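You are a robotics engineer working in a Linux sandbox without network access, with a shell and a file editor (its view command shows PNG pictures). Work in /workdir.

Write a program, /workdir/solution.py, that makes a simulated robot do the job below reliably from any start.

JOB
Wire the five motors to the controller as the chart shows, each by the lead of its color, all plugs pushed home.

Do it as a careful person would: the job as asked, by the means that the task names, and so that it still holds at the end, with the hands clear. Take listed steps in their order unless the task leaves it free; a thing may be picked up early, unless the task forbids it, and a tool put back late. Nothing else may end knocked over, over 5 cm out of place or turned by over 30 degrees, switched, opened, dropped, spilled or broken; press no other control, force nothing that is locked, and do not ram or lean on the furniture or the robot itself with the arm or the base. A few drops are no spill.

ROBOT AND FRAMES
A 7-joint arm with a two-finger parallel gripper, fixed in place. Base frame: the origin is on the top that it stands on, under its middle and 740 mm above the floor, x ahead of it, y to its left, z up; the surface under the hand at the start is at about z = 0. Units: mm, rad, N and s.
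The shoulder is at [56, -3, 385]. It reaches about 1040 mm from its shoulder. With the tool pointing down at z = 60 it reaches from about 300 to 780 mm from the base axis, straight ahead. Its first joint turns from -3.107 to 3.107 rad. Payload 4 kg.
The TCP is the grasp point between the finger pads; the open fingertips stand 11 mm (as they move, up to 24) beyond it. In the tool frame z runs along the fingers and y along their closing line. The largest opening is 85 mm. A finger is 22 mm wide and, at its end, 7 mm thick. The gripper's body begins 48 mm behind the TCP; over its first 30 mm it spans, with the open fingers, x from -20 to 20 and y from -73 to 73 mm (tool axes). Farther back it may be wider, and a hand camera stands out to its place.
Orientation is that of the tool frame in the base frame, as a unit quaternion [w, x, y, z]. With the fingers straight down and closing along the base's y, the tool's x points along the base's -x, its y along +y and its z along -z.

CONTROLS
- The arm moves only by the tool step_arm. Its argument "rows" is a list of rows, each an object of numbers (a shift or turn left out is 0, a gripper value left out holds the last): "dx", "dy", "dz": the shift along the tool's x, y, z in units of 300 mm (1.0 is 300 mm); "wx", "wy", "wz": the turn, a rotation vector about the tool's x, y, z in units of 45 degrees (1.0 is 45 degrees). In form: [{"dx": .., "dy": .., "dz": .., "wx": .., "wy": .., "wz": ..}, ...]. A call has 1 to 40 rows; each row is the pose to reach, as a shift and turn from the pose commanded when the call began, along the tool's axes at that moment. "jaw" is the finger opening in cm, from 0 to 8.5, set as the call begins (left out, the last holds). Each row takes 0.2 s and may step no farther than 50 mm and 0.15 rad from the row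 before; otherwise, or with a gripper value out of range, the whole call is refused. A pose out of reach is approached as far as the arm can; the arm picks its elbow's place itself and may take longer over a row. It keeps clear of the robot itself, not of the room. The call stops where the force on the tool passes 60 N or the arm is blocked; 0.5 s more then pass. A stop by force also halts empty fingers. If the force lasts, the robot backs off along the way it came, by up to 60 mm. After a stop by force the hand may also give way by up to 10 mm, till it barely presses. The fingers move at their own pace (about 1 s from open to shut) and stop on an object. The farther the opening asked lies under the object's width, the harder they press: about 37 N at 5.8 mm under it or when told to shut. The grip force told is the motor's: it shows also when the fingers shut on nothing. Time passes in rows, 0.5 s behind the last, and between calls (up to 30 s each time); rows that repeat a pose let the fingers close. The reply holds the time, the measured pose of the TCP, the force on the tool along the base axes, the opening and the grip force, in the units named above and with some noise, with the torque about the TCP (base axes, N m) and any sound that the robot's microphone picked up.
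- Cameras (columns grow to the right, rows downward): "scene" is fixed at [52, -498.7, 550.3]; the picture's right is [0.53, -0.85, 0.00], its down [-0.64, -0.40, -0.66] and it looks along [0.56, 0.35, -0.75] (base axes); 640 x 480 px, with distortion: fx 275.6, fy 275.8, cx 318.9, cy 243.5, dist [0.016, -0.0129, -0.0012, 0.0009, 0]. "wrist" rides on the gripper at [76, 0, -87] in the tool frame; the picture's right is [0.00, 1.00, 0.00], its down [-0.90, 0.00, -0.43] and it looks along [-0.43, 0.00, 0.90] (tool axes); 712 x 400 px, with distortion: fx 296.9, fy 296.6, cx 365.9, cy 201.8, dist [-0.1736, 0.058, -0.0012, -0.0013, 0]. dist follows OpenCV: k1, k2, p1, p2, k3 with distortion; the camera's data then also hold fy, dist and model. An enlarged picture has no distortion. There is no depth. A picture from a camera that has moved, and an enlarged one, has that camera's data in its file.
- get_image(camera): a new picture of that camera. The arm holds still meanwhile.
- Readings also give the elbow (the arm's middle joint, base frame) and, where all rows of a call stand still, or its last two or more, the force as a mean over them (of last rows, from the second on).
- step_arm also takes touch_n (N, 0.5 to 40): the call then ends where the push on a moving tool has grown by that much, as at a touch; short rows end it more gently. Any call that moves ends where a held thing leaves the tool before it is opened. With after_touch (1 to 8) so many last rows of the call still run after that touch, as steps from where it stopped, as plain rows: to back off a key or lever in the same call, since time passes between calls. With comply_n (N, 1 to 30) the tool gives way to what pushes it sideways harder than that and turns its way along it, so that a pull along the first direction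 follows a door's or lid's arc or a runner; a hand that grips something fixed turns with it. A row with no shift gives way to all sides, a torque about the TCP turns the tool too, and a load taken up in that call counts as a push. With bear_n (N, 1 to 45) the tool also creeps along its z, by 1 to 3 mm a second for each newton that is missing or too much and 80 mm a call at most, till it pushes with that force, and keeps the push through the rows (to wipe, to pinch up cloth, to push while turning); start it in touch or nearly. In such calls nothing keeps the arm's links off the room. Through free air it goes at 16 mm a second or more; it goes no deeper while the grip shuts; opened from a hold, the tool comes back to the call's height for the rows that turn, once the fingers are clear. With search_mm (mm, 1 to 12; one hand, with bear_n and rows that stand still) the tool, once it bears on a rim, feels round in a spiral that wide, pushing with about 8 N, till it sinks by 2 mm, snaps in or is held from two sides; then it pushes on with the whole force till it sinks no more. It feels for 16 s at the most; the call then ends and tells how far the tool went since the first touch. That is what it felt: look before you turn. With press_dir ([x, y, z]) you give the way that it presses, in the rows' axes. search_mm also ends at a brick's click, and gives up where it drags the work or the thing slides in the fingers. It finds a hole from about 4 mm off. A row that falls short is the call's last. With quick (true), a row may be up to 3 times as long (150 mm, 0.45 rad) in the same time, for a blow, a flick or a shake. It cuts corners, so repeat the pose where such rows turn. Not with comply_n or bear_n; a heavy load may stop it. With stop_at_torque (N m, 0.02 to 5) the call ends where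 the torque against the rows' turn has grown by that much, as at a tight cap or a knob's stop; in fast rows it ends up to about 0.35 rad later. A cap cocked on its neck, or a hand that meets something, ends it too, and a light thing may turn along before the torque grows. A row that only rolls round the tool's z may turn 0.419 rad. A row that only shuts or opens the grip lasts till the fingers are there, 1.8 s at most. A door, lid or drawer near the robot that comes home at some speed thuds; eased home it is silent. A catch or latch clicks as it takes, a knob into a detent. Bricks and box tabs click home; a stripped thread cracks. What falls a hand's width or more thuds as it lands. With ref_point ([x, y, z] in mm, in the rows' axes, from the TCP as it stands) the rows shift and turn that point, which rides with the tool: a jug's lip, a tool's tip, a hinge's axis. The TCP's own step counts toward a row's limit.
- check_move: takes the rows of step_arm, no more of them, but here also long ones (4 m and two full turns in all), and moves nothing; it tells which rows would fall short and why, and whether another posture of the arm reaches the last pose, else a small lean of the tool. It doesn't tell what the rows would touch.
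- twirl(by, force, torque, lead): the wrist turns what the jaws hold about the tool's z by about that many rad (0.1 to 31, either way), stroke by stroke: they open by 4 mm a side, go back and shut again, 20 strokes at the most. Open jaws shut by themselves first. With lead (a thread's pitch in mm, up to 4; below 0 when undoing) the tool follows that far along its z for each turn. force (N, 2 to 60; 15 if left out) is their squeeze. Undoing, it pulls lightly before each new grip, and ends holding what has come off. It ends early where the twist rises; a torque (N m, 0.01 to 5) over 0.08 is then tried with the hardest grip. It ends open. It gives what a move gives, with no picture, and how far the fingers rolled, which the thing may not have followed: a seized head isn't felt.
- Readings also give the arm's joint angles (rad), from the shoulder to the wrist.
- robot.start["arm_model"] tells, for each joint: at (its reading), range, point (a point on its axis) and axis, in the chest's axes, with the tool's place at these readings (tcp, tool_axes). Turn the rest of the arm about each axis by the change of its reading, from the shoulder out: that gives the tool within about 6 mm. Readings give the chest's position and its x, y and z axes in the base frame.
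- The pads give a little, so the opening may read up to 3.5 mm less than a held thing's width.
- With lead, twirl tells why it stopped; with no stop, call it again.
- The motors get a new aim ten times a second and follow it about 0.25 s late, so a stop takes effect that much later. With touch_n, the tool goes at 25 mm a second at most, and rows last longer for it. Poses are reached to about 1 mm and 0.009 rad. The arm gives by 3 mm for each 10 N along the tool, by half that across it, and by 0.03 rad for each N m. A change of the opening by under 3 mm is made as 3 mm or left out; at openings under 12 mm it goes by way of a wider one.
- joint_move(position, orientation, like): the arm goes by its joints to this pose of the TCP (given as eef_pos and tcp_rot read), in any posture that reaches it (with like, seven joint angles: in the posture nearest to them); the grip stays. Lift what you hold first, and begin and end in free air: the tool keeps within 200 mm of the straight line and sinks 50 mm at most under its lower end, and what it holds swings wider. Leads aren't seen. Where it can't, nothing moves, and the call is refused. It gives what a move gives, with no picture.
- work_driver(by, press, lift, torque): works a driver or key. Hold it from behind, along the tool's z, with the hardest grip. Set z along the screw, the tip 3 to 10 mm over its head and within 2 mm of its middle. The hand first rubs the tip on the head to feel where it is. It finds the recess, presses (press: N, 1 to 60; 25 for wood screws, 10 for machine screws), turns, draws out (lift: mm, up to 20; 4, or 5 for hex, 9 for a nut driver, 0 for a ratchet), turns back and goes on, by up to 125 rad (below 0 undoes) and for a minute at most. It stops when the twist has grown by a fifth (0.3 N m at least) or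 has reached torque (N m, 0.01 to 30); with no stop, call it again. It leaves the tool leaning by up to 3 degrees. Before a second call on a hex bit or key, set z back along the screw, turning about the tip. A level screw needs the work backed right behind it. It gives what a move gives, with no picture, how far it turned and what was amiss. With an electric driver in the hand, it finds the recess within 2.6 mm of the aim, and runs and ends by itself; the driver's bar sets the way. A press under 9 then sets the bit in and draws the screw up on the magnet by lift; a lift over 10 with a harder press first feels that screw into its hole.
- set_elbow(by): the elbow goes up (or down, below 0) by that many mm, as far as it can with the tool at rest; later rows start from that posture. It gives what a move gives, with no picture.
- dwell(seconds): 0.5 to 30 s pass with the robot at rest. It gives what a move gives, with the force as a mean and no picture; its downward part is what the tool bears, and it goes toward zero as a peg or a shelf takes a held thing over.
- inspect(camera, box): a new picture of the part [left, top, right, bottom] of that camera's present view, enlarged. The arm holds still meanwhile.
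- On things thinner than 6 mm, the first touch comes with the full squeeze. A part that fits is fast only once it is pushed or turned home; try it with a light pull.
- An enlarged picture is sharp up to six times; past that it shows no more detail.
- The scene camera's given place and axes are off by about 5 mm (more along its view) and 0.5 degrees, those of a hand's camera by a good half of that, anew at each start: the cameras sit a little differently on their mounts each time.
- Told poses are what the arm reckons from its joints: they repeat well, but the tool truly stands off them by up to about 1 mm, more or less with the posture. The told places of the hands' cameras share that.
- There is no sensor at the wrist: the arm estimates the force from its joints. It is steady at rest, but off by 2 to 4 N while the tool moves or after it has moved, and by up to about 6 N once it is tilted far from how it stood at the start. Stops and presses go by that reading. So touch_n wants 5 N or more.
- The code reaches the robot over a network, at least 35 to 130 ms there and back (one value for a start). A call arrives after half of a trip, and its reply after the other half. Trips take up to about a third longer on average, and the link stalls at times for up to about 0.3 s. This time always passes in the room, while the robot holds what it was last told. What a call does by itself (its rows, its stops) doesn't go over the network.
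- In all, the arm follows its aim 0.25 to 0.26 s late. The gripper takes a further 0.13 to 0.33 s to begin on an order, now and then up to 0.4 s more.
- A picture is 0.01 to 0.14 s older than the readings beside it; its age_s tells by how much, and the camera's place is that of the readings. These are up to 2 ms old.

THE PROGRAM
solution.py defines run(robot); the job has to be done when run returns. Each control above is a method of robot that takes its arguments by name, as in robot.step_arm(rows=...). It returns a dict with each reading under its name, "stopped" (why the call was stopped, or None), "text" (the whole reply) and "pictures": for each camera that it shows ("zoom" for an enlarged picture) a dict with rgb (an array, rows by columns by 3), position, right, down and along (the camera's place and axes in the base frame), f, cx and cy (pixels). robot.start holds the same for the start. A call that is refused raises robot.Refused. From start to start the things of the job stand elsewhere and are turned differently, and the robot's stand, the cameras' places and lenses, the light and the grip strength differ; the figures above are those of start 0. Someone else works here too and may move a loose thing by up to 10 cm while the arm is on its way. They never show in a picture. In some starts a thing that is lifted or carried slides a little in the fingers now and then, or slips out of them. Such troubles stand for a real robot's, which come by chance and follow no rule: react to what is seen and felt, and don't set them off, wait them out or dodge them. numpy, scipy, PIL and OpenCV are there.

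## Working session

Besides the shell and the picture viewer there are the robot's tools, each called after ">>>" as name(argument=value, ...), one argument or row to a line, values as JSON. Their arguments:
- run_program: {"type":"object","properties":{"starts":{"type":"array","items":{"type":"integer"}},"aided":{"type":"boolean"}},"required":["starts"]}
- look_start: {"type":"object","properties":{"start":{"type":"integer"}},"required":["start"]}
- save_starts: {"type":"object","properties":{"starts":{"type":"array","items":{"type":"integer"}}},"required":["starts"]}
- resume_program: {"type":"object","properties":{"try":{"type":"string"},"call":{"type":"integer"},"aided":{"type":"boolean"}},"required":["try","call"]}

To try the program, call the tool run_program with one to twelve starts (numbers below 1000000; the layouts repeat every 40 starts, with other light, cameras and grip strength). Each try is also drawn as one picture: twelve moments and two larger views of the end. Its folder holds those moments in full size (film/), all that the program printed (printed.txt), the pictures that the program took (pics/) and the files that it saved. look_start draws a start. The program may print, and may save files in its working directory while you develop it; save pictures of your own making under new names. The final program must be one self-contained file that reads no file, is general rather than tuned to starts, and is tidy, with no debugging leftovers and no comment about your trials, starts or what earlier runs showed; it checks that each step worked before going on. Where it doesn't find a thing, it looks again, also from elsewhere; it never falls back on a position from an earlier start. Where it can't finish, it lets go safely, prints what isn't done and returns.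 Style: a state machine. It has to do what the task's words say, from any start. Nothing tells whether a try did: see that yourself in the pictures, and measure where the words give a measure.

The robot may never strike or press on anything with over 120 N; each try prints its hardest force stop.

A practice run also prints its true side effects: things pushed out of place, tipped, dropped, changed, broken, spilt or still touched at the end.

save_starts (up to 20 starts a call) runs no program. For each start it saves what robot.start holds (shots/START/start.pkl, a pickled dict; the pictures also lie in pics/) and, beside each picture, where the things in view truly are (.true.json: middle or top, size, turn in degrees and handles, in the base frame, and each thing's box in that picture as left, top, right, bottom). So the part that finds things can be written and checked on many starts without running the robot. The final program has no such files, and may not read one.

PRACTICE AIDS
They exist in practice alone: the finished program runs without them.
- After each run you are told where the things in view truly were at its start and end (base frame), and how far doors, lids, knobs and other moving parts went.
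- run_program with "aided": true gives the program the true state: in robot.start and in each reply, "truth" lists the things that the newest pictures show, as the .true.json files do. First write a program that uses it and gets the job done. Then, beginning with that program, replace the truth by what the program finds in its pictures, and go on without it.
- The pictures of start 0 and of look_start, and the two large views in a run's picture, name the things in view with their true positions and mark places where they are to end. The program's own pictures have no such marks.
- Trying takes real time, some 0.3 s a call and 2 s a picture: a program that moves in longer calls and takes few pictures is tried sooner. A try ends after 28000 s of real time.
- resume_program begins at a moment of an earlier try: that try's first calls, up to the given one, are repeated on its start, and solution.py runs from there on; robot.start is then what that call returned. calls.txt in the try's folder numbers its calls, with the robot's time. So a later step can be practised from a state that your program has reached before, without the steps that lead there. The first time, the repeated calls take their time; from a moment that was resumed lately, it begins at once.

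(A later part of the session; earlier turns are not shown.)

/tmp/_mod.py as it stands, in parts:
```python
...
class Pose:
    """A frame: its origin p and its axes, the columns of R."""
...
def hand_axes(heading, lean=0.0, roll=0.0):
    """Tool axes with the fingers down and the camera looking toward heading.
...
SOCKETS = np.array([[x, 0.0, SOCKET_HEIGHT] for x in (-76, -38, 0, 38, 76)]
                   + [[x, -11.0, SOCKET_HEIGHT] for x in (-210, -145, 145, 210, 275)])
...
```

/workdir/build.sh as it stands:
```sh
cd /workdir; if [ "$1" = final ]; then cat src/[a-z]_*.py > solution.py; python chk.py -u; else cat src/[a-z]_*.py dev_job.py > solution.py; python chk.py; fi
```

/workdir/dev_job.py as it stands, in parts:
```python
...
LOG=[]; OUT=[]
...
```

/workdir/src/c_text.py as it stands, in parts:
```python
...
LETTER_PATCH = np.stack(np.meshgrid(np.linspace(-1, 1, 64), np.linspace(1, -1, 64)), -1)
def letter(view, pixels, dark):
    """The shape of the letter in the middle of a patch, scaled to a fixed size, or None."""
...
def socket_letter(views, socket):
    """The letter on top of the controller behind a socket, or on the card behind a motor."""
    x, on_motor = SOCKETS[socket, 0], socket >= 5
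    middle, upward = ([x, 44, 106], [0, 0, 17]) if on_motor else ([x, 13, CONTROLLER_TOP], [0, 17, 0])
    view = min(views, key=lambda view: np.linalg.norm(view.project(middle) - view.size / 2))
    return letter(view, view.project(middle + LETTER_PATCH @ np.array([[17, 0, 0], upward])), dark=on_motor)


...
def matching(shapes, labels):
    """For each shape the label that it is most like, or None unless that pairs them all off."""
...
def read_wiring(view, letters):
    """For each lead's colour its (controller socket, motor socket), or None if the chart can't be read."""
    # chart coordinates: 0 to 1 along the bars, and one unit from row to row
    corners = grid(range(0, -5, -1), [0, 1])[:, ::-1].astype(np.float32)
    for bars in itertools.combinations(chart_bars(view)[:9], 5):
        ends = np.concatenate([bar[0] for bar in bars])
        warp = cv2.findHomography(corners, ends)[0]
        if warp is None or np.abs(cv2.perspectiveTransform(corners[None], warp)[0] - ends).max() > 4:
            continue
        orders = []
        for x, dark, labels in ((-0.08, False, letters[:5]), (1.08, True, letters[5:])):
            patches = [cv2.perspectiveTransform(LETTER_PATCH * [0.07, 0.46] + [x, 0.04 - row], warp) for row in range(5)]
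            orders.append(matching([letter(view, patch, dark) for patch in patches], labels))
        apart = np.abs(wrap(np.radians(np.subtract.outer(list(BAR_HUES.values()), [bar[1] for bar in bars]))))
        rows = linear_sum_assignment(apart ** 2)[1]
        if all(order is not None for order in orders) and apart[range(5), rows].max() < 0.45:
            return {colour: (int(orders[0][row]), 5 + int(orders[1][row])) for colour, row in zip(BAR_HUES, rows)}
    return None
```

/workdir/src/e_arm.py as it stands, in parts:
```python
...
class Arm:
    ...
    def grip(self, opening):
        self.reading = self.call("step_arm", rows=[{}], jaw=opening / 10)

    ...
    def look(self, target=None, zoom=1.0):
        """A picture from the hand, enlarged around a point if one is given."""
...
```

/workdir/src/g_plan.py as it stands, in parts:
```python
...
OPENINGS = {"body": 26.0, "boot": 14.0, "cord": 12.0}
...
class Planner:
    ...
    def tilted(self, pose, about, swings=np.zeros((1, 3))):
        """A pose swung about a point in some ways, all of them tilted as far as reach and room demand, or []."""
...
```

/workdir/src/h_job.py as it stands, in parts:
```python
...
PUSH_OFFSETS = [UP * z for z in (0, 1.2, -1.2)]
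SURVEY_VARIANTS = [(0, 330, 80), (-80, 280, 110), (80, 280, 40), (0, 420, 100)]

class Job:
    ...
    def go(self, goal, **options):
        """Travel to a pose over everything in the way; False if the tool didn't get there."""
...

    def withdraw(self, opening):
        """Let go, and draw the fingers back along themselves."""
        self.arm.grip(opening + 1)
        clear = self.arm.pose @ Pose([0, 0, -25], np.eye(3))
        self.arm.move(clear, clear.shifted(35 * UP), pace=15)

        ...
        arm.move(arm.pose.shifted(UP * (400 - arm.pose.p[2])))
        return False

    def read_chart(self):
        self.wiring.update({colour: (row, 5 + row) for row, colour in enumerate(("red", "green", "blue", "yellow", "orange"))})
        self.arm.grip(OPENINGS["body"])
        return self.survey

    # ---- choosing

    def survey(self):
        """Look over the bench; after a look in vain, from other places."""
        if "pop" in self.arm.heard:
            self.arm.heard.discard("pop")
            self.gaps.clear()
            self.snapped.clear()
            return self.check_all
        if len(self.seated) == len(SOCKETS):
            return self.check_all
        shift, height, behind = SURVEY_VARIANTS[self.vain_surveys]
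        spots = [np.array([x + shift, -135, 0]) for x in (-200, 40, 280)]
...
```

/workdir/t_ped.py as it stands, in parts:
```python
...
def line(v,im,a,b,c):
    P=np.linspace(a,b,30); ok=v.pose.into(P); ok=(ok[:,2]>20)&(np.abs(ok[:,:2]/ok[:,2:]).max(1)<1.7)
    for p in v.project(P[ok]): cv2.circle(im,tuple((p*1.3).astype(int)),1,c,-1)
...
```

```bash
cd /workdir && cat src/f_bench.py src/g_plan.py
```

```text
# ---------------------------------------------------------------- what lies on the bench

AHEAD = np.array([0.0, 1.0, 0.0])
SEATED_DEPTH = 11.0
CORD_LENGTH = 340.0


def seat_pose(mouth):
    """The pose of a plug that is home in the socket with its mouth at this point."""
    return Pose(mouth - SEATED_DEPTH * AHEAD, turn(UP * np.pi / 2))


def trace_cord(points, pose):
    """Follow a cord from its plug through points of its colour: (length from the plug, pose with x toward it)."""
    point, way = pose.out([-21, 0, 0]), unit(-pose.R[:, 0])
    length, places = 21.0, []
    while length < 110:
        offsets = points - point
        distance, along = np.linalg.norm(offsets, axis=1), offsets @ way
        rings = [(distance > near) & (distance < near + 5) & (along > straight * distance)
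                 for near, straight in ((4, 0.75), (9, 0.82), (14, 0.85), (19, 0.88))]
        ring = next((ring for ring in rings if ring.sum() > 2), None)
        if ring is None:
            break
        step = np.average(offsets[ring], axis=0, weights=(along[ring] / distance[ring]) ** 8)
        point, way, length = point + step, unit(way + 2 * unit(step)), length + np.linalg.norm(step)
        places.append((length, flat_pose(*point[:2], heading_of(-way), max(point[2], 2.0))))
    return places


class Plug:
    """A loose plug, places along its cord, and the points of all else of the leads around it."""

    def __init__(self, colour, pose, points=None, seen_close=False):
        self.colour, self.pose, self.seen_close = colour, pose, seen_close
        self.heading = heading_of(pose.R[:, 0])
        self.pitch = np.arcsin(pose.R[2, 0])
        self.roll = np.arctan2(pose.R[2, 1], pose.R[2, 2])
        self.plan_view = flat_pose(*pose.p[:2], self.heading, pose.p[2])
        self.cord, self.around = [], np.zeros((0, 3))
        if points:
            own = points[colour]
            x, y, _ = self.plan_view.into(own).T
            self.cord = trace_cord(own[x < -21], pose)
            own = own[(x < -27) | (x > 20) | (np.abs(y) > np.where(x > -17, 12.5, 7))]
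            for _, place in self.cord:
                own = own[np.linalg.norm((own - place.p) * [1, 1, 0.4], axis=1) > 6.5]
            self.around = np.vstack([own] + [points[other] for other in points if other != colour])

    def frame(self, roll):
        """The plug's frame, but with this roll about its length."""
        return rolled(self.pose, roll - self.roll)

    @property
    def body_rolls(self):
        """The rolls of a hand that can take the body by its flanks, which the pads then square."""
        rolls = {np.sign(self.roll) * max(abs(self.roll) - short, 0) for short in (0.05, 0.18, 0.3)}
        return [roll for roll in sorted(rolls) if abs(roll) < 0.8 and abs(self.pitch) < 0.6]

    @property
    def lies_flat(self):
        return self.pose.p[2] < 8.5 and abs(self.pitch) < 0.075 and abs(self.roll) < 0.075

    @property
    def covered(self):
        """How many points of other cords lie over the plug or the first stretch of its cord."""
        x, y, z = self.plan_view.into(self.around).T
        return int(((x > -45) & (x < NOSE_TIP) & (np.abs(y) < 8) & (z > 2)).sum())


class Bench:
    """The bench in front of the rig, as a row of pictures from above shows it."""

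    def __init__(self, views, wanted, seated):
        self.views = views
        self.plugs = [plug for colour, count in wanted.items() for plug in self.find(colour, seated)[:count]]

    def find(self, colour, seated):
        taken = np.reshape([seat_pose(SOCKETS[socket]).p for socket in seated if seated[socket] == colour], (-1, 3))
        found = []
        for view in self.views:
            shadows = view.at_height(view.project(taken), BODY_HALF[2]) if len(taken) else []
            for spot in plug_spots(view, colour):
                behind_rig = spot[1] > (-5 if -275 < spot[0] < 340 else 80)
                if not behind_rig and all(np.linalg.norm(spot - shadow) > 20 for shadow in shadows):
                    score, pose = lying_plug(view, colour, spot)
                    if score > 0.4:
                        found.append((score + 0.5 * unit(view.pose.p - spot)[2], pose, view))
        plugs = []
        for _, pose, view in sorted(found, key=lambda item: -item[0]):
            if all(np.linalg.norm(pose.p - other.pose.p) > 16 for other in plugs):
                plugs.append(Plug(colour, pose, self.points_near(view, colour, pose)))
        return plugs

    @staticmethod
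    def points_near(view, colour, pose):
        """Cord points as far as one picture tells: on the bench, but for those that cross the plug."""
        frame = flat_pose(*pose.p[:2], 0, 2.0)
        shadow, _ = plug_shadows(view.pose.p, pose, frame, 45)
        cells = frame.out(grid(range(-45, 46), range(-45, 46), [0])[:, [1, 0, 2]]).reshape(91, 91, 3)
        crossing = cv2.erode(shadow, np.ones((3, 3))) > 0
        cells[crossing] = view.at_height(view.project(cells[crossing]), 14.0)
        outside = cv2.dilate(shadow, np.ones((5, 5))) == 0
        sparse = np.indices((91, 91)).sum(0) % 2 == 0
        return {name: cells[(plane_map(view, view.maps[name], frame, 45) > 0.6) & sparse
                            & (outside | crossing & (name != colour))] for name in LEAD_COLOURS}

    def clutter(self, place, reach, colour):
        """The share of the bench within reach mm of a place that leads of other colours cover."""
        offsets = grid(np.arange(-reach, reach + 1, 2), np.arange(-reach, reach + 1, 2), [0])
        weights = np.maximum(1 - np.linalg.norm(offsets, axis=1) / reach, 0)
        view = min(self.views, key=lambda view: np.linalg.norm(view.pose.p - place))
        pixels = view.project(place * [1, 1, 0] + offsets + 10 * UP)
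        return np.average(sample(view.maps["lead"], pixels) - sample(view.maps[colour], pixels) > 0.5, weights=weights)


# ---------------------------------------------------------------- what the hand must keep clear of

FINGER_END = 24.0
PAD_CORNERS = grid([-11, 11], [0], [FINGER_END - 13, FINGER_END])
# how far the fingers are open to take a plug by its body or its boot, or to take its cord
OPENINGS = {"body": 26.0, "boot": 14.0, "cord": 12.0}
# boxes as (x0, x1, y0, y1, top): the rig and the chart behind it in the rig frame, the robot's stand in its own
RIG_BOXES = np.array([(-98, 98, 0, 80, CONTROLLER_TOP), (-265, 330, 0, 42, 23), (-450, 550, 85, 500, 275)]
                     + [box for x in MOTORS_X for box in ((x - 12, x + 12, -11, 0, 46), (x - 21, x + 21, 0, 42, 60),
                                                          (x - 11, x + 11, 10, 32, 86), (x - 21, x + 21, 38, 52, 126))])
STAND_BOXES = np.array([(-120, 120, -135, 260, 105), (0, 120, -60, 60, 450)])
PLUG_BOXES = np.array([(-13, NOSE_TIP, -9.5, 9.5, 7), (-20, -13, -4, 4, 4)])


@functools.lru_cache
def hand_points(opening):
    """Points all over the hand and its camera in the tool frame, with some room to spare above the pads."""
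    half = opening / 2
    blocks = [(-11, 11, half, half + 7, 0, FINGER_END), (-15, 15, half, half + 17, -18, 0),
              (-16, 16, half, half + 34, -40, -18), (-23, 23, 0, max(68, half + 34), -92, -44),
              (-42, 42, 0, 46, -230, -72), (52, 102, 0, 24, -112, -62), (-66, -40, 0, 26, -160, -100),
              (40, 104, 0, 50, -220, -160)]
    points = []
    for block in np.reshape(blocks, (-1, 3, 2)):
        pitch = 7 if block[2, 0] > -50 else 15
        solid = grid(*[np.linspace(low, high, int((high - low) / pitch) + 2) for low, high in block])
        points.append(solid[((solid == block[:, 0]) | (solid == block[:, 1])).any(1)])
    points = np.concatenate(points)
    return np.r_[points, points * [1, -1, 1]]


def in_boxes(points, boxes):
    x, y, z = points[points[:, 2] < boxes[:, 4].max()].T[..., None]
    inside = (x > boxes[:, 0]) & (x < boxes[:, 1]) & (y > boxes[:, 2]) & (y < boxes[:, 3]) & (z < boxes[:, 4])
    return bool(inside.any())


def tip_height(tool, opening):
    """How far the lowest corner of the fingertips is above the bench."""
    return tool.p[2] + tool.R[2, 2] * FINGER_END - np.abs(tool.R[2, :2]) @ [11, opening / 2 + 7]


def grasp_pose(handle, axes, opening, front, depth):
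    """The tool with these axes in a handle's frame, its pads reaching front mm along it and depth mm below it.

    Where the bench is in the way they reach less deep."""
    corners = PAD_CORNERS @ axes.T
    down = axes[:, 2] * [0, 1, 1] / -axes[2, 2]
    tool = handle @ Pose(down * (depth + corners[:, 2].min()) + [front - corners[:, 0].max(), 0, 0], axes)
    way = handle.R @ down
    return tool.shifted(way * max(0, -tip_height(tool, opening)) / way[2])


def bite(handle, tool):
    """How far the closed pads reach below a handle's middle."""
    return -handle.into(tool.out(PAD_CORNERS))[:, 2].min()


def snag_cost(points, tool, opening):
    """What speaks against a grasp for the cords that the fingers would land on or, worse, catch."""
    x, y, z = tool.into(points).T
    weights = ramp(FINGER_END - z, -1.5, 2.5) * np.where(np.abs(y) < opening / 2 + 2, 1.0, 0.5)
    return weights[(np.abs(x) < 12) & (np.abs(y) < opening / 2 + 8)].sum() / 4


# ---------------------------------------------------------------- what to do next

HOVER = 60.0
STANDOFF = 50.0
HANGING_HEIGHT = 385.0
WIRED_DEPTH = 140.0
BOOT_FRONT = -15.0
# The pads square a plug's body, so only a hand that holds the round boot can roll to reach farther.
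BODY_LEANS = (0.0, 0.15, 0.3, 0.45)
BOOT_ROLLS = (0.0, -0.08, 0.08, -0.16, 0.16, -0.23, 0.23, -0.3, 0.3)
MOVING_GRIPS = grid([0, np.pi], [0, -0.25, 0.25, -0.5, 0.5, -0.75], [0, -0.25, 0.25])
# Ways to lay a hanging lead down toward its right socket, in rad and in mm from that socket: the hand's
# heading, its way and its place at first, and the place and heading at which the other plug comes to rest.
LAYINGS = [(0.35, 0.35, (-200, -149), (-190, -145), 2.93), (-0.17, -0.17, (-170, -120), (-198, -97), 2.7),
           (-0.7, -0.7, (-130, -120), (-150, -75), 2.3), (0.35, -0.7, (-130, -110), (-165, -122), 2.57),
           (0.75, -0.17, (-160, -105), (-175, -148), 2.83)]
CLOSE_LOOK_SWINGS = np.array([[0, -0.3, 0], [0.38, 0, 0], [0, 0.3, 0]])


@dataclass(eq=False)
class Plan:
    """Take a part of a lead with the tool in a pose; then put the plug into a socket, or else lay it down better.

    handle is the pose of what is taken, length its distance from the plug, and laying the way through the air."""
    cost: float
    plug: Plug
    part: str = "body"
    tool: Pose = None
    handle: Pose = None
    socket: int = None
    length: float = 0.0
    laying: tuple = ()

    @property
    def opening(self):
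        return OPENINGS[self.part]


def cheapest(plans, possible=lambda plan: True):
    return next(filter(possible, sorted(filter(None, plans), key=lambda plan: plan.cost)), None)


class Planner:
    """Chooses poses that the arm can reach without touching anything."""

    def __init__(self, arm, wiring, seated):
        self.arm, self.wiring, self.seated = arm, wiring, seated
        self.failures = []
        self.misses = Counter()

    # ---- where the hand can be

    def touches(self, tool, opening, plugs=()):
        points = tool.out(hand_points(opening))
        plugged = [box for x, y, _ in SOCKETS[list(self.seated)]
                   for box in ((x - 9, x + 9, y - 24, y, 41), (x - 5, x + 5, y - 50, y, 38))]
        return (points[:, 2].min() < -1 or in_boxes(points, np.vstack([RIG_BOXES, *plugged]))
                or in_boxes(self.arm.frame.out(points), STAND_BOXES)
                or any(in_boxes(plug.plan_view.into(points), PLUG_BOXES) for plug in plugs))

    def allows(self, tool, margin=4.0, opening=OPENINGS["body"], plugs=()):
        return (self.arm.can_reach(tool, margin) and abs(self.arm.twist(tool)) < LARGEST_TWIST
                and not self.touches(tool, opening, plugs))

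    def allows_grasp(self, tool, opening, plugs=()):
        near = [plug for plug in plugs if np.linalg.norm(plug.pose.p - tool.p) < 150]
        return (self.allows(tool, 4, opening, near)
                and all(self.allows(tool.shifted(-back * tool.R[:, 2]), 0, opening) for back in (20, 40, HOVER)))

    def allows_plugging(self, grip, socket, opening, margin):
        """A margin below zero forgives that much of reach and room."""
        tool = (seat_pose(SOCKETS[socket]) @ grip.inverse()).shifted(min(margin, 0) * AHEAD)
        return self.allows(tool, margin, opening) and self.allows(tool.shifted(-STANDOFF * AHEAD), 0, opening)

    def tilted(self, pose, about, swings=np.zeros((1, 3))):
        """A pose swung about a point in some ways, all of them tilted as far as reach and room demand, or []."""
        pivot = unit(np.cross(about - self.arm.shoulder, UP))
        tilts = sorted(grid(np.linspace(-0.8, 0.8, 21), [0, 0.2, 0.4, 0.6]), key=lambda tilt: np.hypot(*tilt))
        for size, (angle, lean) in itertools.product((1, 0.6), tilts):
            poses = [pose.turned(pivot * angle + [lean, 0, 0] + size * swing, about) for swing in swings]
            if all(self.allows(each, 12) for each in poses):
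                return poses
        return []

    def viewpoints(self, target, height, behind, swings=np.zeros((1, 3))):
        """Poses with the camera above and behind a target."""
        axes = hand_axes(np.pi / 2)
        return self.tilted(Pose(target + height * UP - behind * AHEAD - axes @ self.arm.mount.p, axes), target, swings)

    def aloft(self, place, height, heading):
        point = np.r_[place[:2], height]
        return self.tilted(Pose(point, hand_axes(heading)), point)

    def route(self, goal):
        """Poses that lead to a goal over everything that is in the way."""
        here, opening = self.arm.pose, max(OPENINGS["boot"], round(self.arm.opening))
        for height in (85, 110, 140, 190, 260, 340):
            route = [pose.shifted(UP * max(0, height - pose.p[2])) for pose in (here, goal)] + [goal]
            steps = [step for step in self.arm.path(route, 25) if step.p[2] > height - 1]
            if not any(self.touches(step.shifted(-10 * UP), opening) for step in steps):
                break
        return route

    # ---- ways to take a lead

    def free_sockets(self, colour):
        return [socket for socket in self.wiring[colour] if socket not in self.seated]

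    def setback(self, part, place):
        """What earlier failures with the same part at this place add to a plan's cost."""
        return 3.0 * sum(part == other and np.linalg.norm(place - there) < 12 for other, there in self.failures)

    def plugging_plan(self, plug, socket, others=()):
        """The best way to take a plug so that it can go into a socket, or None."""
        plans = []
        for roll, lean, skew, front, depth in itertools.product(
                plug.body_rolls, BODY_LEANS, (0, -0.2, 0.2), (7.5, 5.0), (7, 2)):
            frame = plug.frame(roll).turned(UP * skew, plug.pose.p)
            tool = grasp_pose(frame, hand_axes(0, lean), OPENINGS["body"], front, depth)
            cost = (1.5 * lean + 3 * abs(skew) + (7.5 - front) / 8 + ramp(bite(frame, tool), 4, 1) * (1 + 4 * lean)
                    + 2 * abs(plug.pitch) + abs(roll) + 4 * abs(plug.roll - roll) + plug.covered / 25)
            if bite(frame, tool) > 0.5:
                plans.append(Plan(cost, plug, "body", tool, frame, socket))
        if plug.lies_flat and plug.covered < 4:
            for roll in BOOT_ROLLS:
                tool = grasp_pose(plug.plan_view, hand_axes(0, 0, roll), OPENINGS["boot"], BOOT_FRONT, 9)
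                plans.append(Plan(1.5 + 2 * abs(roll), plug, "boot", tool, plug.pose, socket))
        for plan in plans:
            plan.cost += (snag_cost(plug.around, plan.tool, plan.opening) + self.setback(plan.part, plug.pose.p)
                          + self.misses[socket, plan.part])

        def possible(plan):
            grip = (plan.tool.inverse() @ plan.handle).shifted([3 * (plan.part == "boot"), 0, 0])
            return (self.allows_plugging(grip, socket, plan.opening, 8)
                    and self.allows_grasp(plan.tool, plan.opening, others))

        return cheapest(plans, possible)

    def moving_plan(self, plug, others):
        """The best way to take a plug or its cord just to lay it down elsewhere, or None."""
        # each hold: its cost, the part, its length from the plug, a frame to grasp in, the pads' front, the handle
        roll_to_undo = np.clip(plug.roll, -1, 1)
        holds = [(5.0 + 4 * abs(plug.roll - roll), "body", 0.0, plug.frame(roll), 9.0, plug.frame(roll))
                 for roll in plug.body_rolls]
        holds += [(5.5 + 3 * abs(roll - roll_to_undo / 2), "boot", 0.0, plug.frame(roll), BOOT_FRONT + 1,
                   plug.frame(roll_to_undo)) for roll in {0, roll_to_undo / 2}]
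        holds += [(6.5 + length / 50, "cord", length, place, 11.0, place) for length, place in plug.cord if length > 36]
        plans = []
        for base, part, length, frame, front, handle in holds:
            for (flip, lean, roll), depth in itertools.product(MOVING_GRIPS, (9, 3.5)):
                tool = grasp_pose(frame, hand_axes(flip, lean, roll), OPENINGS[part], front, depth)
                cost = (base + abs(lean) + 4 * abs(roll) + max(0, 2 - bite(frame, tool)) + self.setback(part, handle.p)
                        + (depth < 5) * (0.8 + 3 * abs(lean)) + snag_cost(plug.around, tool, OPENINGS[part]))
                plans.append(Plan(cost, plug, part, tool, handle, None, length))
        return cheapest(plans, lambda plan: self.allows_grasp(plan.tool, plan.opening, others))

    # ---- keeping the leads out of each other's way

    def covering(self, colour, plug):
        """How likely the lead's cord, once it is wired, hangs over this plug."""
        left, right = sorted(SOCKETS[list(self.wiring[colour]), 0])
        x, y = plug.pose.p[:2]
        legs = np.hypot(min(abs(x - left), abs(x - right)), max(0, -WIRED_DEPTH - y))
        bottom = np.hypot(max(left - x, x - right, 0), y + WIRED_DEPTH)
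        return max(np.exp(-(min(legs, bottom) / 28) ** 2), 0.15 * (left < x < right))

    def order_costs(self, bench):
        """For each lead, what speaks against wiring it next; a lead that is begun comes first."""
        untouched = [colour for colour in self.wiring if len(self.free_sockets(colour)) == 2]
        harm = {}
        for first, later in itertools.permutations(untouched, 2):
            covers = [self.covering(first, plug) for plug in bench.plugs if plug.colour == later]
            harm[first, later] = 3 * sum(covers) + 10 * min(covers, default=0)
        costs = {colour: np.inf if colour in untouched else 0.0 for colour in self.wiring}
        for order in itertools.permutations(untouched) if untouched else ():
            cost = 12 + sum(harm[pair] for pair in itertools.combinations(order, 2))
            costs[order[0]] = min(cost, costs[order[0]])
        return costs

    def effort(self, plug, socket):
        """About what it will cost to get a plug from its place into a socket."""
        plan = self.plugging_plan(plug, socket)
        near_stand = np.linalg.norm((plug.pose.p - self.arm.shoulder)[:2]) < 220
        return min(plan.cost, 4.0) if plan else 4.0 + 4 * near_stand

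    def add_laying(self, plan, twin, bench):
        """For a lead's first plug: leave the other one lying, or lift the whole lead and lay it down on top."""
        mouth, colour = SOCKETS[plan.socket] * [1, 1, 0], plan.plug.colour
        second = next(socket for socket in self.wiring[colour] if socket != plan.socket)
        side = np.sign(mouth[0] - SOCKETS[second, 0])
        seated = seat_pose(SOCKETS[plan.socket]) @ plan.handle.inverse() @ plan.tool
        options = []
        if twin:
            natural = np.sign(plan.plug.pose.into(twin.pose.p)[1] - twin.pose.into(plan.plug.pose.p)[1])
            plan.cost += 5 * (natural != side)
            if (natural == side and side * (mouth[0] - twin.pose.p[0]) > 35 and self.arm.turns_directly(plan.tool, seated)
                    and np.linalg.norm(twin.pose.p - mouth) < 230 and np.linalg.norm(plan.plug.pose.p - mouth) < 180):
                options.append((self.effort(twin, second), ()))

        def mirrored(angle):
            return angle if side > 0 else np.pi - angle

        for heading, way, start, rest, rest_heading in LAYINGS:
            start, rest = (mouth * [1, 0, 0] + [side * x, y, 0] for x, y in (start, rest))
            poses = [self.aloft(start + along * level(mirrored(way)), height, mirrored(heading))
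                     for along, height in ((0, HANGING_HEIGHT), (0, 330), (120, 230))]
            if all(poses) and all(self.arm.turns_directly(pose, seated) for pose, in poses):
                resting = Plug(colour, flat_pose(*rest[:2], mirrored(rest_heading), BODY_HALF[2]))
                on_plugs = sum(np.linalg.norm(plug.pose.p - rest) < 45 for plug in bench.plugs if plug.colour != colour)
                cost = 1 + 2 * (plan.part == "boot") + 10 * bench.clutter(rest, 40, colour) + on_plugs
                options.append((cost + self.effort(resting, second), tuple(pose for pose, in poses)))
        cost, plan.laying = min(options, key=lambda option: option[0], default=(8.0, ()))
        plan.cost += cost

    def choose(self, bench):
        """The cheapest next step, or None. A plan without a tool pose asks for a closer look."""
        order, best = self.order_costs(bench), None
        for plug in sorted(bench.plugs, key=lambda plug: order[plug.colour]):
            ceiling = best.cost - order[plug.colour] if best else np.inf
            others = [other for other in bench.plugs if other is not plug]
            twin = next((other for other in others if other.colour == plug.colour), None)
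            free = self.free_sockets(plug.colour)
            plans = [self.plugging_plan(plug, socket, others) for socket in free if ceiling > 0]
            for plan in plans:
                if plan and len(free) == 2 and plan.cost < ceiling:
                    self.add_laying(plan, twin, bench)
            later = 3.0 * (len(free) == 2)
            if min([ceiling] + [plan.cost for plan in plans if plan]) > 5 + later:
                move = self.moving_plan(plug, others) if plug.seen_close else Plan(6.0, plug)
                if move:
                    move.cost += later
                    plans.append(move)
            for plan in filter(None, plans):
                plan.cost += order[plug.colour] + self.setback("look", plug.pose.p)
            best = cheapest(plans + [best])
        return best

    def cord_strain(self, plan, plug):
        """What speaks against a pose for a plug whose cord comes from a socket; inf if it would be too short.

        A plug that didn't lie flat wants its cord drawn out, so that loops and twists can leave it."""
        for socket in set(self.wiring[plan.plug.colour]) & set(self.seated):
            anchor = seat_pose(SOCKETS[socket])
            x, y, _ = plug.p - anchor.out([-21, 0, 0])
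            natural = -np.pi / 2 + 1.8 * np.arctan2(x, -y)
            bends = np.linalg.norm(anchor.out([-56, 0, 0]) - plug.out([-56 - max(plan.length - 45, 0), 0, 0]))
            slack = CORD_LENGTH - 85 - plan.length - bends
            twisted = plan.plug.seen_close and abs(plan.plug.roll) > 0.4
            if slack < 0 or bends < 70:
                return np.inf
            return abs(wrap(heading_of(plug.R[:, 0]) - natural)) + twisted * slack / 25
        return abs(wrap(heading_of(plug.R[:, 0]) - np.pi / 2)) / 2

    def resting_place(self, plan, grip, bench):
        """The tool's pose for laying down what it holds (grip, in the tool frame), clear and within easy reach."""
        colour, held = plan.plug.colour, self.arm.pose @ grip
        free = self.free_sockets(colour)
        others = [other for other in bench.plugs if other is not plan.plug]
        places = []
        for x, y, swing in grid(range(-280, 340, 15), range(-175, -69, 15), np.linspace(-1.65, 1.65, 7)):
            plug = flat_pose(x, y, np.pi / 2 + swing, BODY_HALF[2])
            if plug.out([-30 - plan.length, 0, 0])[1] > -215:
                reach = np.linalg.norm((plug.p - self.arm.shoulder)[:2])
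                moved = np.linalg.norm((plug.p - plan.plug.pose.p)[:2])
                places.append((max(0, abs(reach - 490) - 150) / 25 + np.linalg.norm(plug.p - held.p) / 200
                               + np.linalg.norm(SOCKETS[free] - plug.p, axis=1).min() / 200
                               + self.cord_strain(plan, plug) + 3 * (moved < 30 and plan.socket is None)
                               + sum(self.setback(part, plug.p) for part in ("body", "boot")), plug))
        best = (np.inf, None)
        for cost, plug in sorted(places, key=lambda place: place[0]):
            if cost >= best[0]:
                break
            cost += 25 * bench.clutter(plug.out([-10, 0, 0]), 42, colour)
            cost += 3 * sum(np.linalg.norm(other.pose.p - plug.p) < 45 for other in others)
            tool = (plug @ Pose([-plan.length, 0, -4 * (plan.part == "cord")], np.eye(3))) @ grip.inverse()
            tool = tool.shifted(UP * max(0, -tip_height(tool, plan.opening)))
            cost += 6 * (not self.arm.turns_directly(self.arm.pose, tool))
            if cost < best[0] and self.allows_grasp(tool, plan.opening, others):
                cost += min(self.effort(Plug(colour, plug), socket) for socket in free)
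                best = min(best, (cost, tool), key=lambda item: item[0])
        return best[1]
```

```bash
cd /workdir && cat dev_job.py vw.py tb.py tr.py vv.py t_top.py mkx.py
```

```text
# ---- dev only
import pickle, time as _time
LOG=[]; OUT=[]
def P(*a): OUT.append(' '.join(str(x) for x in a))
def V(a,n=0): return '['+' '.join(('%.'+str(n)+'f')%x for x in np.ravel(a))+']'
class Rec:
    def __init__(s,robot): s.r=robot; s.start=robot.start; s.Refused=robot.Refused; s.job=None; s.tag=''; s.n=0; s.pressing=None; s.low=999; s.J=[]; s.jm=0
    def __getattr__(s,n):
        f=getattr(s.r,n)
        def g(**kw):
            r=f(**kw); s.n+=1; arm=s.job.arm
            if 'elbow' in r:
                s.low=min(s.low,r['elbow'][2]); s.J.append(np.r_[s.n,r['joint angles'],r['elbow'],r['eef_pos']])
                for l in r['text'].split('\n'):
                    if l.startswith('out of reach'): P('    #%d SHORT'%s.n,l[49:150])
            if n in('joint_move','set_elbow'): P('    JOINT',V(arm.reading['joint angles'],2),'->',V(r['joint angles'],2)); s.jm+=1
            heard=[l for l in r['text'].split('\n') if l.startswith('heard')]
            if n in('inspect','get_image'):
                for k,p in r['pictures'].items():
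                    q=dict(p); q['rgb']=cv2.imencode('.png',p['rgb'])[1]
                    OUT[max(i for i,l in enumerate(OUT) if l[0]!=' ')]+=' p%d'%len(LOG)
                    LOG.append(dict(tag=s.tag,cam=kw['camera'],pic=q,truth=r.get('truth'),err=arm.camera_error.copy(),gains=arm.gains.copy(),tool=(arm.pose.p,arm.pose.R),frame=(arm.frame.p,arm.frame.R),jaw=arm.opening,seated=dict(s.job.seated),shoulder=arm.shoulder,
                        colour=s.job.plan.plug.colour if s.job.plan else None,spot=s.job.plan.plug.pose.p if s.job.plan else None,socket=s.job.socket,grip=(s.job.grip.p,s.job.grip.R) if s.job.grip else None))
                if heard: P('    ',*heard)
            elif s.pressing is not None:
                OUT[-1]+=' %.0fN/%.1f'%(-(np.array(r['ft_force'])@arm.frame.R)[1],(arm.frame.into(r['eef_pos'])-s.pressing.p)[1])+''.join(' '+h[7:] for h in heard)+(' STOP '+r['stopped'][:60] if r.get('stopped') else '')
            elif r.get('stopped') or heard:
                P('    #%d'%s.n,V(arm.frame.into(r['eef_pos']),1),'F',V(np.array(r['ft_force'])@arm.frame.R),r['grip_width'],(r['stopped'] or '').replace('the force on the tool changed by as much as was asked; the commanded pose now lies on the','T#').split('#')[0].replace('stopped in row ','r')[:60],*heard)
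            return r
        return g
def _grip(g): return V(g.p,1)+V(np.degrees(turn_vector(np.diag([-1,1,-1.])@g.R)),1)
def _wrap(name,show):
    f=globals()[name]
    def g(*a,**k):
        r=f(*a,**k); show(a,r); return r
    globals()[name]=g
def _plug(p): return '%s%s%d'%(p.colour[0],V(p.pose.p[:2]),np.degrees(p.heading))
def run(robot):
    rec=Rec(robot); job=Job(rec); rec.job=job; arm=job.arm; state=job.find_rig; line=[]; t0=_time.process_time()
    _wrap('held_plug',lambda a,r:P('    held',_grip(arm.pose.inverse()@r[0]),'%.2f'%r[1],arm.opening,'prior',_grip(arm.pose.inverse()@a[2])))
    _wrap('crossed_share',lambda a,r:r>0.01 and P('    crossed %.2f'%r))
    _wrap('resting_plug',lambda a,r:P('    close %.2f'%r[0],V(r[1].p,1)))
    _wrap('seated_plug',lambda a,r:P('    gap',job.socket,r if r is None else '%.1f'%r))
    _wrap('find_socket',lambda a,r:a[1] is BASE and P('    socket',None if r is None else V(a[0].pose.p+a[0].rays(r)[0]*(a[0].rays(r)[0]@(a[2]-a[0].pose.p))-a[2],1)))
    pr=arm.press
    def press(goal,*a):
        P('    press'); rec.pressing=goal; r=pr(goal,*a); rec.pressing=None; OUT[-1]+=' jaw %.1f'%arm.opening; return r
    arm.press=press
    rp=job.planner.resting_place
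    def resting_place(plan,grip,bench):
        r=rp(plan,grip,bench); P('    rest',None if r is None else V((r@grip).p)+' hd %d'%np.degrees(heading_of((r@grip).R[:,0]))); return r
    job.planner.resting_place=resting_place
    try:
        while state:
            name=state.__name__; rec.tag=name
            if name!='check_all': P('%s #%d t=%.0f'%(name,rec.n,arm.reading['time_s']))
            state=state(); nxt=state.__name__ if state else ''; p=job.plan
            if name=='find_rig': P('    shoulder',V(arm.shoulder),'err',V(arm.camera_error[:3],1))
            if name=='survey' and nxt=='choose': P('   ',*[_plug(q) for q in job.bench.plugs])
            if name=='choose' and p:
                q=p.plug; P('    plan',_plug(q),'z%.0f p%d r%d cov%d'%(q.pose.p[2],np.degrees(q.pitch),np.degrees(q.roll),q.covered),'sock',p.socket,p.part,'%.0f'%p.length,'cost %.1f'%p.cost,
                  *(['lean/roll',V(np.degrees(np.arcsin([-p.tool.R[2,0],p.tool.R[2,1]]))),'tip %.0f snag %.1f reach %.0f'%(tip_height(p.tool,p.opening),snag_cost(q.around,p.tool,p.opening),arm.reach(p.tool))] if p.tool else []),*(['lay',V(p.laying[0].p[:2]),'%d'%np.degrees(arm.split(p.laying[0])[0])] if p.laying else []))
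            if name=='grasp': P('    jaw',job.held_opening); line.append(p.plug.colour[0]+(str(p.socket)+'b'*(p.part=='boot')+'^'*bool(p.laying) if p.socket is not None else dict(body='M',boot='B',cord='C')[p.part])+'!'*(nxt!='lift'))
            if name in('lift','carry','line_up') and nxt=='lay_down' and p.socket is not None: line[-1]+='!'+name[:3]
            if name=='push' and nxt!='survey': line[-1]+={'line_up':'+','lay_down':'v'}.get(nxt,'~')
            if name=='press_home': line.append('P%d'%job.socket)
            if name=='look_closely' and nxt=='survey': line.append('?')
            if name=='survey' and nxt=='check_all' and len(job.seated)<10: line.append('POP')
    finally:
        print(' '.join(line),'| seated',len(job.seated),'cpu %.0f'%(_time.process_time()-t0),'elbow %.0f'%rec.low,'J'*rec.jm)
        open('trace.txt','w').write('\n'.join(OUT)); pickle.dump(dict(log=LOG,J=np.array(rec.J)),open('log.pkl','wb'))
# usage: vw.py run cols scale idx... -> v/w.png
import sys,glob
from lg import *
from montage import montage
def run_dir(s):
    return sorted(glob.glob(f'/workdir/runs/{s}') or glob.glob(f'/workdir/runs/{s}*'))[-1].split('/')[-1]
def view_of(G,e):
    return G['colour_maps'](G['View'](e['pic'],e['err'],G['Pose'](*e['frame'])),e['gains'])
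if __name__=='__main__':
    d=run_dir(sys.argv[1]); L=load_log(d)['log']; cols=int(sys.argv[2]); sc=float(sys.argv[3])
    idx=[]
    for a in sys.argv[4:]:
        if a.isdigit(): idx.append(int(a))
        elif '-' in a and a[0].isdigit(): lo,hi=a.split('-'); idx+=range(int(lo),int(hi)+1)
        else: idx+=[i for i,e in enumerate(L) if e['tag']==a]
    ims=[cv2.resize(L[i]['pic']['rgb'][...,::-1],(int(712*sc),int(400*sc)),interpolation=cv2.INTER_AREA) for i in idx]
    montage(ims,cols,'v/w.png',['%d %s'%(i,L[i]['tag']) for i in idx]); print(idx, L[idx[0]]['pic']['rgb'].shape)
# brief trace: tb.py RUN from_t to_t
import sys,re
from vw import run_dir
L=open('runs/%s/trace.txt'%run_dir(sys.argv[1])).read().split('\n'); t=0; out=[]
for l in L:
    m=re.match(r'(\w+) #(\d+) t=(\d+)(.*)',l)
    if m: t=int(m[3])
    if not float(sys.argv[2])<=t<=float(sys.argv[3]): continue
    if m:
        pics=re.findall(r'p(\d+)',m[4]); s=dict(survey='\nSURVEY',look_closely='\n look',choose='').get(m[1],m[1]+('#'+m[2] if m[1]=='grasp' else ''))
        if m[1]=='survey': s+=' #%s t=%d'%(m[2],t)
        out.append(s+(' p'+pics[0] if pics else ''))
    else:
        l=l.strip()
        if l.startswith('plan'):
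            if 'lean/roll' not in l: l=re.sub(r' z6.*','(look)',l)
            l='\n  '+l.replace('lean/roll ','').replace(' body 0',' body').replace(' boot 0',' boot')
        l=re.sub(r' prior.*','',l); l=re.sub(r'F \[.*?\] [\d.]+ r\d+: T','T',l)
        out.append(l)
print(' '.join(out))
# usage: tr.py RUN pattern before after   -> trace lines around matches
import sys,re
from vw import run_dir
L=open('runs/%s/trace.txt'%run_dir(sys.argv[1])).read().split('\n')
b,a=int(sys.argv[3]),int(sys.argv[4]); last=-1
for i,l in enumerate(L):
    if re.search(sys.argv[2],l):
        if max(last+1,i-b)>last+1: print('--')
        for k in range(max(last+1,i-b),min(len(L),i+a+1)): print(L[k][:200]); last=k
# usage: vv.py cols scale RUN:i,j ... -> v/w.png
import sys
from vw import *
cols=int(sys.argv[1]); sc=float(sys.argv[2]); ims=[]; lab=[]
for a in sys.argv[3:]:
    r,idx=a.split(':'); L=load_log(run_dir(r))['log']
    for i in map(int,idx.split(',')):
        ims.append(cv2.resize(L[i]['pic']['rgb'][...,::-1],(int(712*sc),int(400*sc)),interpolation=cv2.INTER_AREA)); lab.append('%s %d %s'%(r[4:],i,L[i]['tag']))
montage(ims,cols,'v/w.png',lab)
# top-down mosaics of the surveys: t_top.py cols run:which ...
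from vw import *
G=load_src('a','b','c')
def top(L,idx,k=1.0):
    xs,ys=np.meshgrid(np.arange(-340,400,1/k),np.arange(30,-290,-1/k)); pts=np.stack([xs,ys,0*xs+8],-1)
    out=np.zeros(xs.shape+(3,),np.uint8); best=np.full(xs.shape,1e9)
    for i in idx:
        e=L[i]; v=G['View'](e['pic'],e['err'],G['Pose'](*e['frame'])); px=v.project(pts)
        d=np.where(v.inside(px),np.linalg.norm(pts-v.pose.p,axis=-1),1e9)
        out=np.where((d<best)[...,None],G['sample'](v.rgb,px),out); best=np.minimum(best,d)
    return out[...,::-1].copy()
if __name__=='__main__':
    ims=[];lab=[]; k=float(sys.argv[2])
    for a in sys.argv[3:]:
        r,w=a.split(':'); L=load_log(run_dir(r))['log']; S=[i for i,e in enumerate(L) if e['tag']=='survey']; S=[S[i:i+3] for i in range(0,len(S),3)]
        for n in (range(len(S)) if w=='all' else map(int,w.split(','))): ims.append(top(L,S[n],k)); lab.append('%s %d p%d'%(r[4:],n,S[n][0]))
    montage(ims,int(sys.argv[1]),'v/w.png',lab)
# mkx.py RUN pic_index body.py -> solution.py with the job's state restored from the log
import sys,glob
from vw import *
e=load_log(run_dir(sys.argv[1]))['log'][int(sys.argv[2])]
src=''.join(open(f).read() for f in sorted(glob.glob('src/[a-z]_*.py')))
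head=f'''
def restore(robot):
    st=robot.start
    st.setdefault("pictures",{{}})
    if "wrist" not in st["pictures"]: st["pictures"]["wrist"]=robot.get_image(camera="wrist")["pictures"]["wrist"]
    if "arm_model" not in st: st["arm_model"]=dict(point=np.zeros((7,3)))
    if "eef_pos" not in st or True:
        r=robot.dwell(seconds=0.5); pics=robot.get_image(camera="wrist")["pictures"]; am=st["arm_model"]; st.update(r); st["pictures"]=pics; st["arm_model"]=am
    job=Job(robot); arm=job.arm
    arm.frame=Pose({e['frame'][0].tolist()},{e['frame'][1].tolist()}); arm.camera_error=np.array({e['err'].tolist()}); arm.gains=np.array({e['gains'].tolist()})
    arm.shoulder_in_base=arm.frame.out({e['shoulder'].tolist()})
    job.seated.update({ {int(k):v for k,v in e['seated'].items()} })
    job.wiring.update({{colour: (row, 5 + row) for row, colour in enumerate(("red", "green", "blue", "yellow", "orange"))}})
    return job
def V(a,n=0): return '['+' '.join(('%.'+str(n)+'f')%x for x in np.ravel(a))+']'
'''
open('solution.py','w').write(src+head+open(sys.argv[3]).read())
```

```bash
cd /workdir && sed -i 's/(\[x, 44, 106\], \[0, 0, 17\])/([x, 44, 101], [0, 0, 17])/; s/LETTER_PATCH \* \[0.07, 0.46\]/LETTER_PATCH * [0.07, 0.54]/' src/c_text.py && python t_ch.py 020
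```

```text
020_start1 5 OK [37, 4, 132, 219, 48, 25, 34] ['0.97/0.31', '0.96/0.28']
020_start12 5 OK [3, 134, 219, 44, 22, 33] ['0.95/0.27', '0.94/0.23']
020_start18 5 OK [35, 3, 134, 219, 47, 25] ['0.93/0.27', '0.97/0.25']
020_start24 5 OK [4, 127, 224, 51, 28] ['0.91/0.27', '0.97/0.24']
020_start3 5 OK [3, 133, 221, 45, 22] ['0.97/0.29', '0.90/0.18']
020_start8 5 OK [4, 131, 222, 43, 21, 31] ['0.93/0.29', '0.96/0.23']
```

View /workdir/v/w.png

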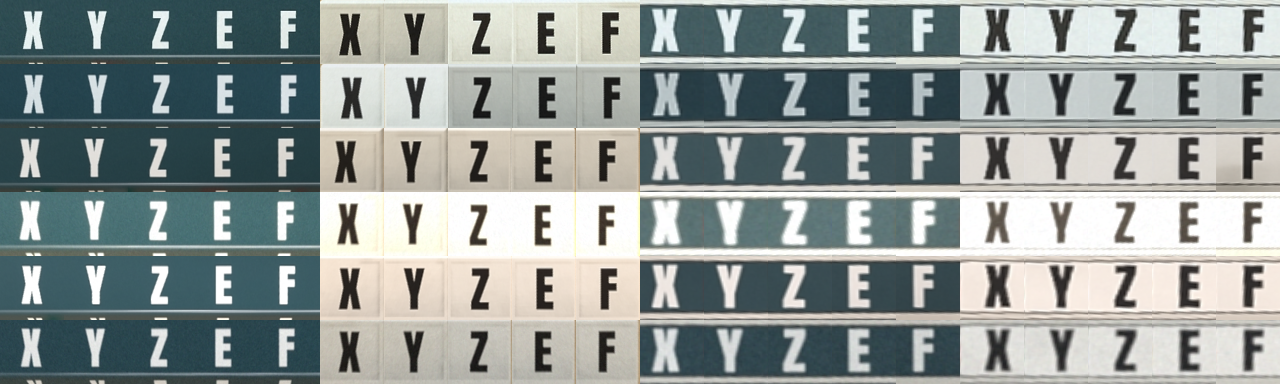

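```bash
cd /workdir && python - <<'E'
import re
s=open('src/c_text.py').read()
s=s.replace('((-0.08, False, letters[:5]), (1.08, True, letters[5:]))','((-0.095, False, letters[:5]), (1.08, True, letters[5:]))')
s=s.replace('''            patches = [cv2.perspectiveTransform(LETTER_PATCH * [0.07, 0.54] + [x, 0.04 - row], warp) for row in range(5)]
            orders.append(matching([letter(view, patch, dark) for patch in patches], labels))
''','''            patches = [LETTER_PATCH * [0.07, 0.52] + [x, 0.04 - row] for row in range(5)]
            shapes = [letter(view, cv2.perspectiveTransform(patch, warp), dark) for patch in patches]
            orders.append(matching(shapes, labels))
''')
open('src/c_text.py','w').write(s)
s=open('src/h_job.py').read()
old=s[s.index('    def read_chart(self):'):s.index('    # ---- choosing')]
new='''    def read_chart(self):
        """Match the letters on the chart with those on the controller and behind the motors."""
        arm = self.arm
        arm.grip(WIDEST_OPENING)
        for shift, height, zoom in CHART_VARIANTS:
            self.face([30 + shift / 3, -215, height], [30, 30, 90], 0.6)
            views = [arm.look([x, 30, 90], 3.0) for x in (-178, 0, 210)]
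            letters = [socket_letter(views, socket) for socket in range(len(SOCKETS))]
            self.face([30 + shift / 2, -130, height + 70], [30 + shift, 220, 130], 0.75)
            self.wiring.update(read_wiring(arm.look([30 + shift, 220, 130], zoom), letters) or {})
            if self.wiring:
                arm.grip(OPENINGS["body"])
                return self.survey
        print("Not done: the chart could not be read.")
        return self.leave

'''
s=s.replace(old,new)
s=s.replace('''    def withdraw(self, opening):''','''    def face(self, eye, target, lean):
        """Bring the camera to about this place, the hand leaning toward the rig."""
        axes = hand_axes(np.pi / 2, lean)
        for pose in self.planner.tilted(Pose(eye - axes @ self.arm.mount.p, axes), np.array(target, float)):
            self.go(pose)

    def withdraw(self, opening):''')
s=s.replace('''SURVEY_VARIANTS = ''','''# other places to look from when a look was in vain: (shift along the rail, height, and zoom or distance)
CHART_VARIANTS = [(0, 330, 1.6), (70, 300, 2.0), (-70, 300, 2.0), (160, 360, 1.6), (-160, 360, 1.6), (0, 270, 1.2)]
SURVEY_VARIANTS = ''')
open('src/h_job.py','w').write(s)
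s=open('src/f_bench.py').read()
s=s.replace('''FINGER_END = 24.0
''','''FINGER_END = 24.0
WIDEST_OPENING = 85.0
''')
open('src/f_bench.py','w').write(s)
s=open('dev_job.py').read()
s=s.replace("""            if name=='survey' and nxt=='choose'""","""            if name=='read_chart':
                n=sum(e['tag']==name for e in LOG)//4
                if n!=1 or job.wiring!={'red':(0,5),'green':(1,6),'blue':(2,7),'yellow':(3,8),'orange':(4,9)}: line.append('CHART%d%s'%(n,job.wiring))
            if name=='survey' and nxt=='choose'""")
open('dev_job.py','w').write(s)
E
python t_ch.py 020; sh build.sh
```

```text
020_start1 5 OK [37, 4, 132, 219, 48, 25, 34] ['0.95/0.26', '0.96/0.25']
020_start12 5 OK [3, 134, 219, 44, 22, 33] ['0.95/0.27', '0.95/0.25']
020_start18 5 OK [35, 3, 134, 219, 47, 25] ['0.92/0.24', '0.97/0.27']
020_start24 5 OK [4, 127, 224, 51, 28] ['0.94/0.29', '0.98/0.21']
020_start3 5 OK [3, 133, 221, 45, 22] ['0.98/0.27', '0.91/0.19']
020_start8 5 OK [4, 131, 222, 43, 21, 31] ['0.90/0.28', '0.94/0.24']
UNDEFINED WIDEST_OPENING in read_chart
ok 1743 lines
```

```bash
cd /workdir && sed -i 's/^FINGER_END = 24.0$/FINGER_END = 24.0\nWIDEST_OPENING = 85.0/' src/g_plan.py && sh build.sh && mkdir -p old/src_021 && cp src/* old/src_021/
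```

```text
ok 1744 lines
```

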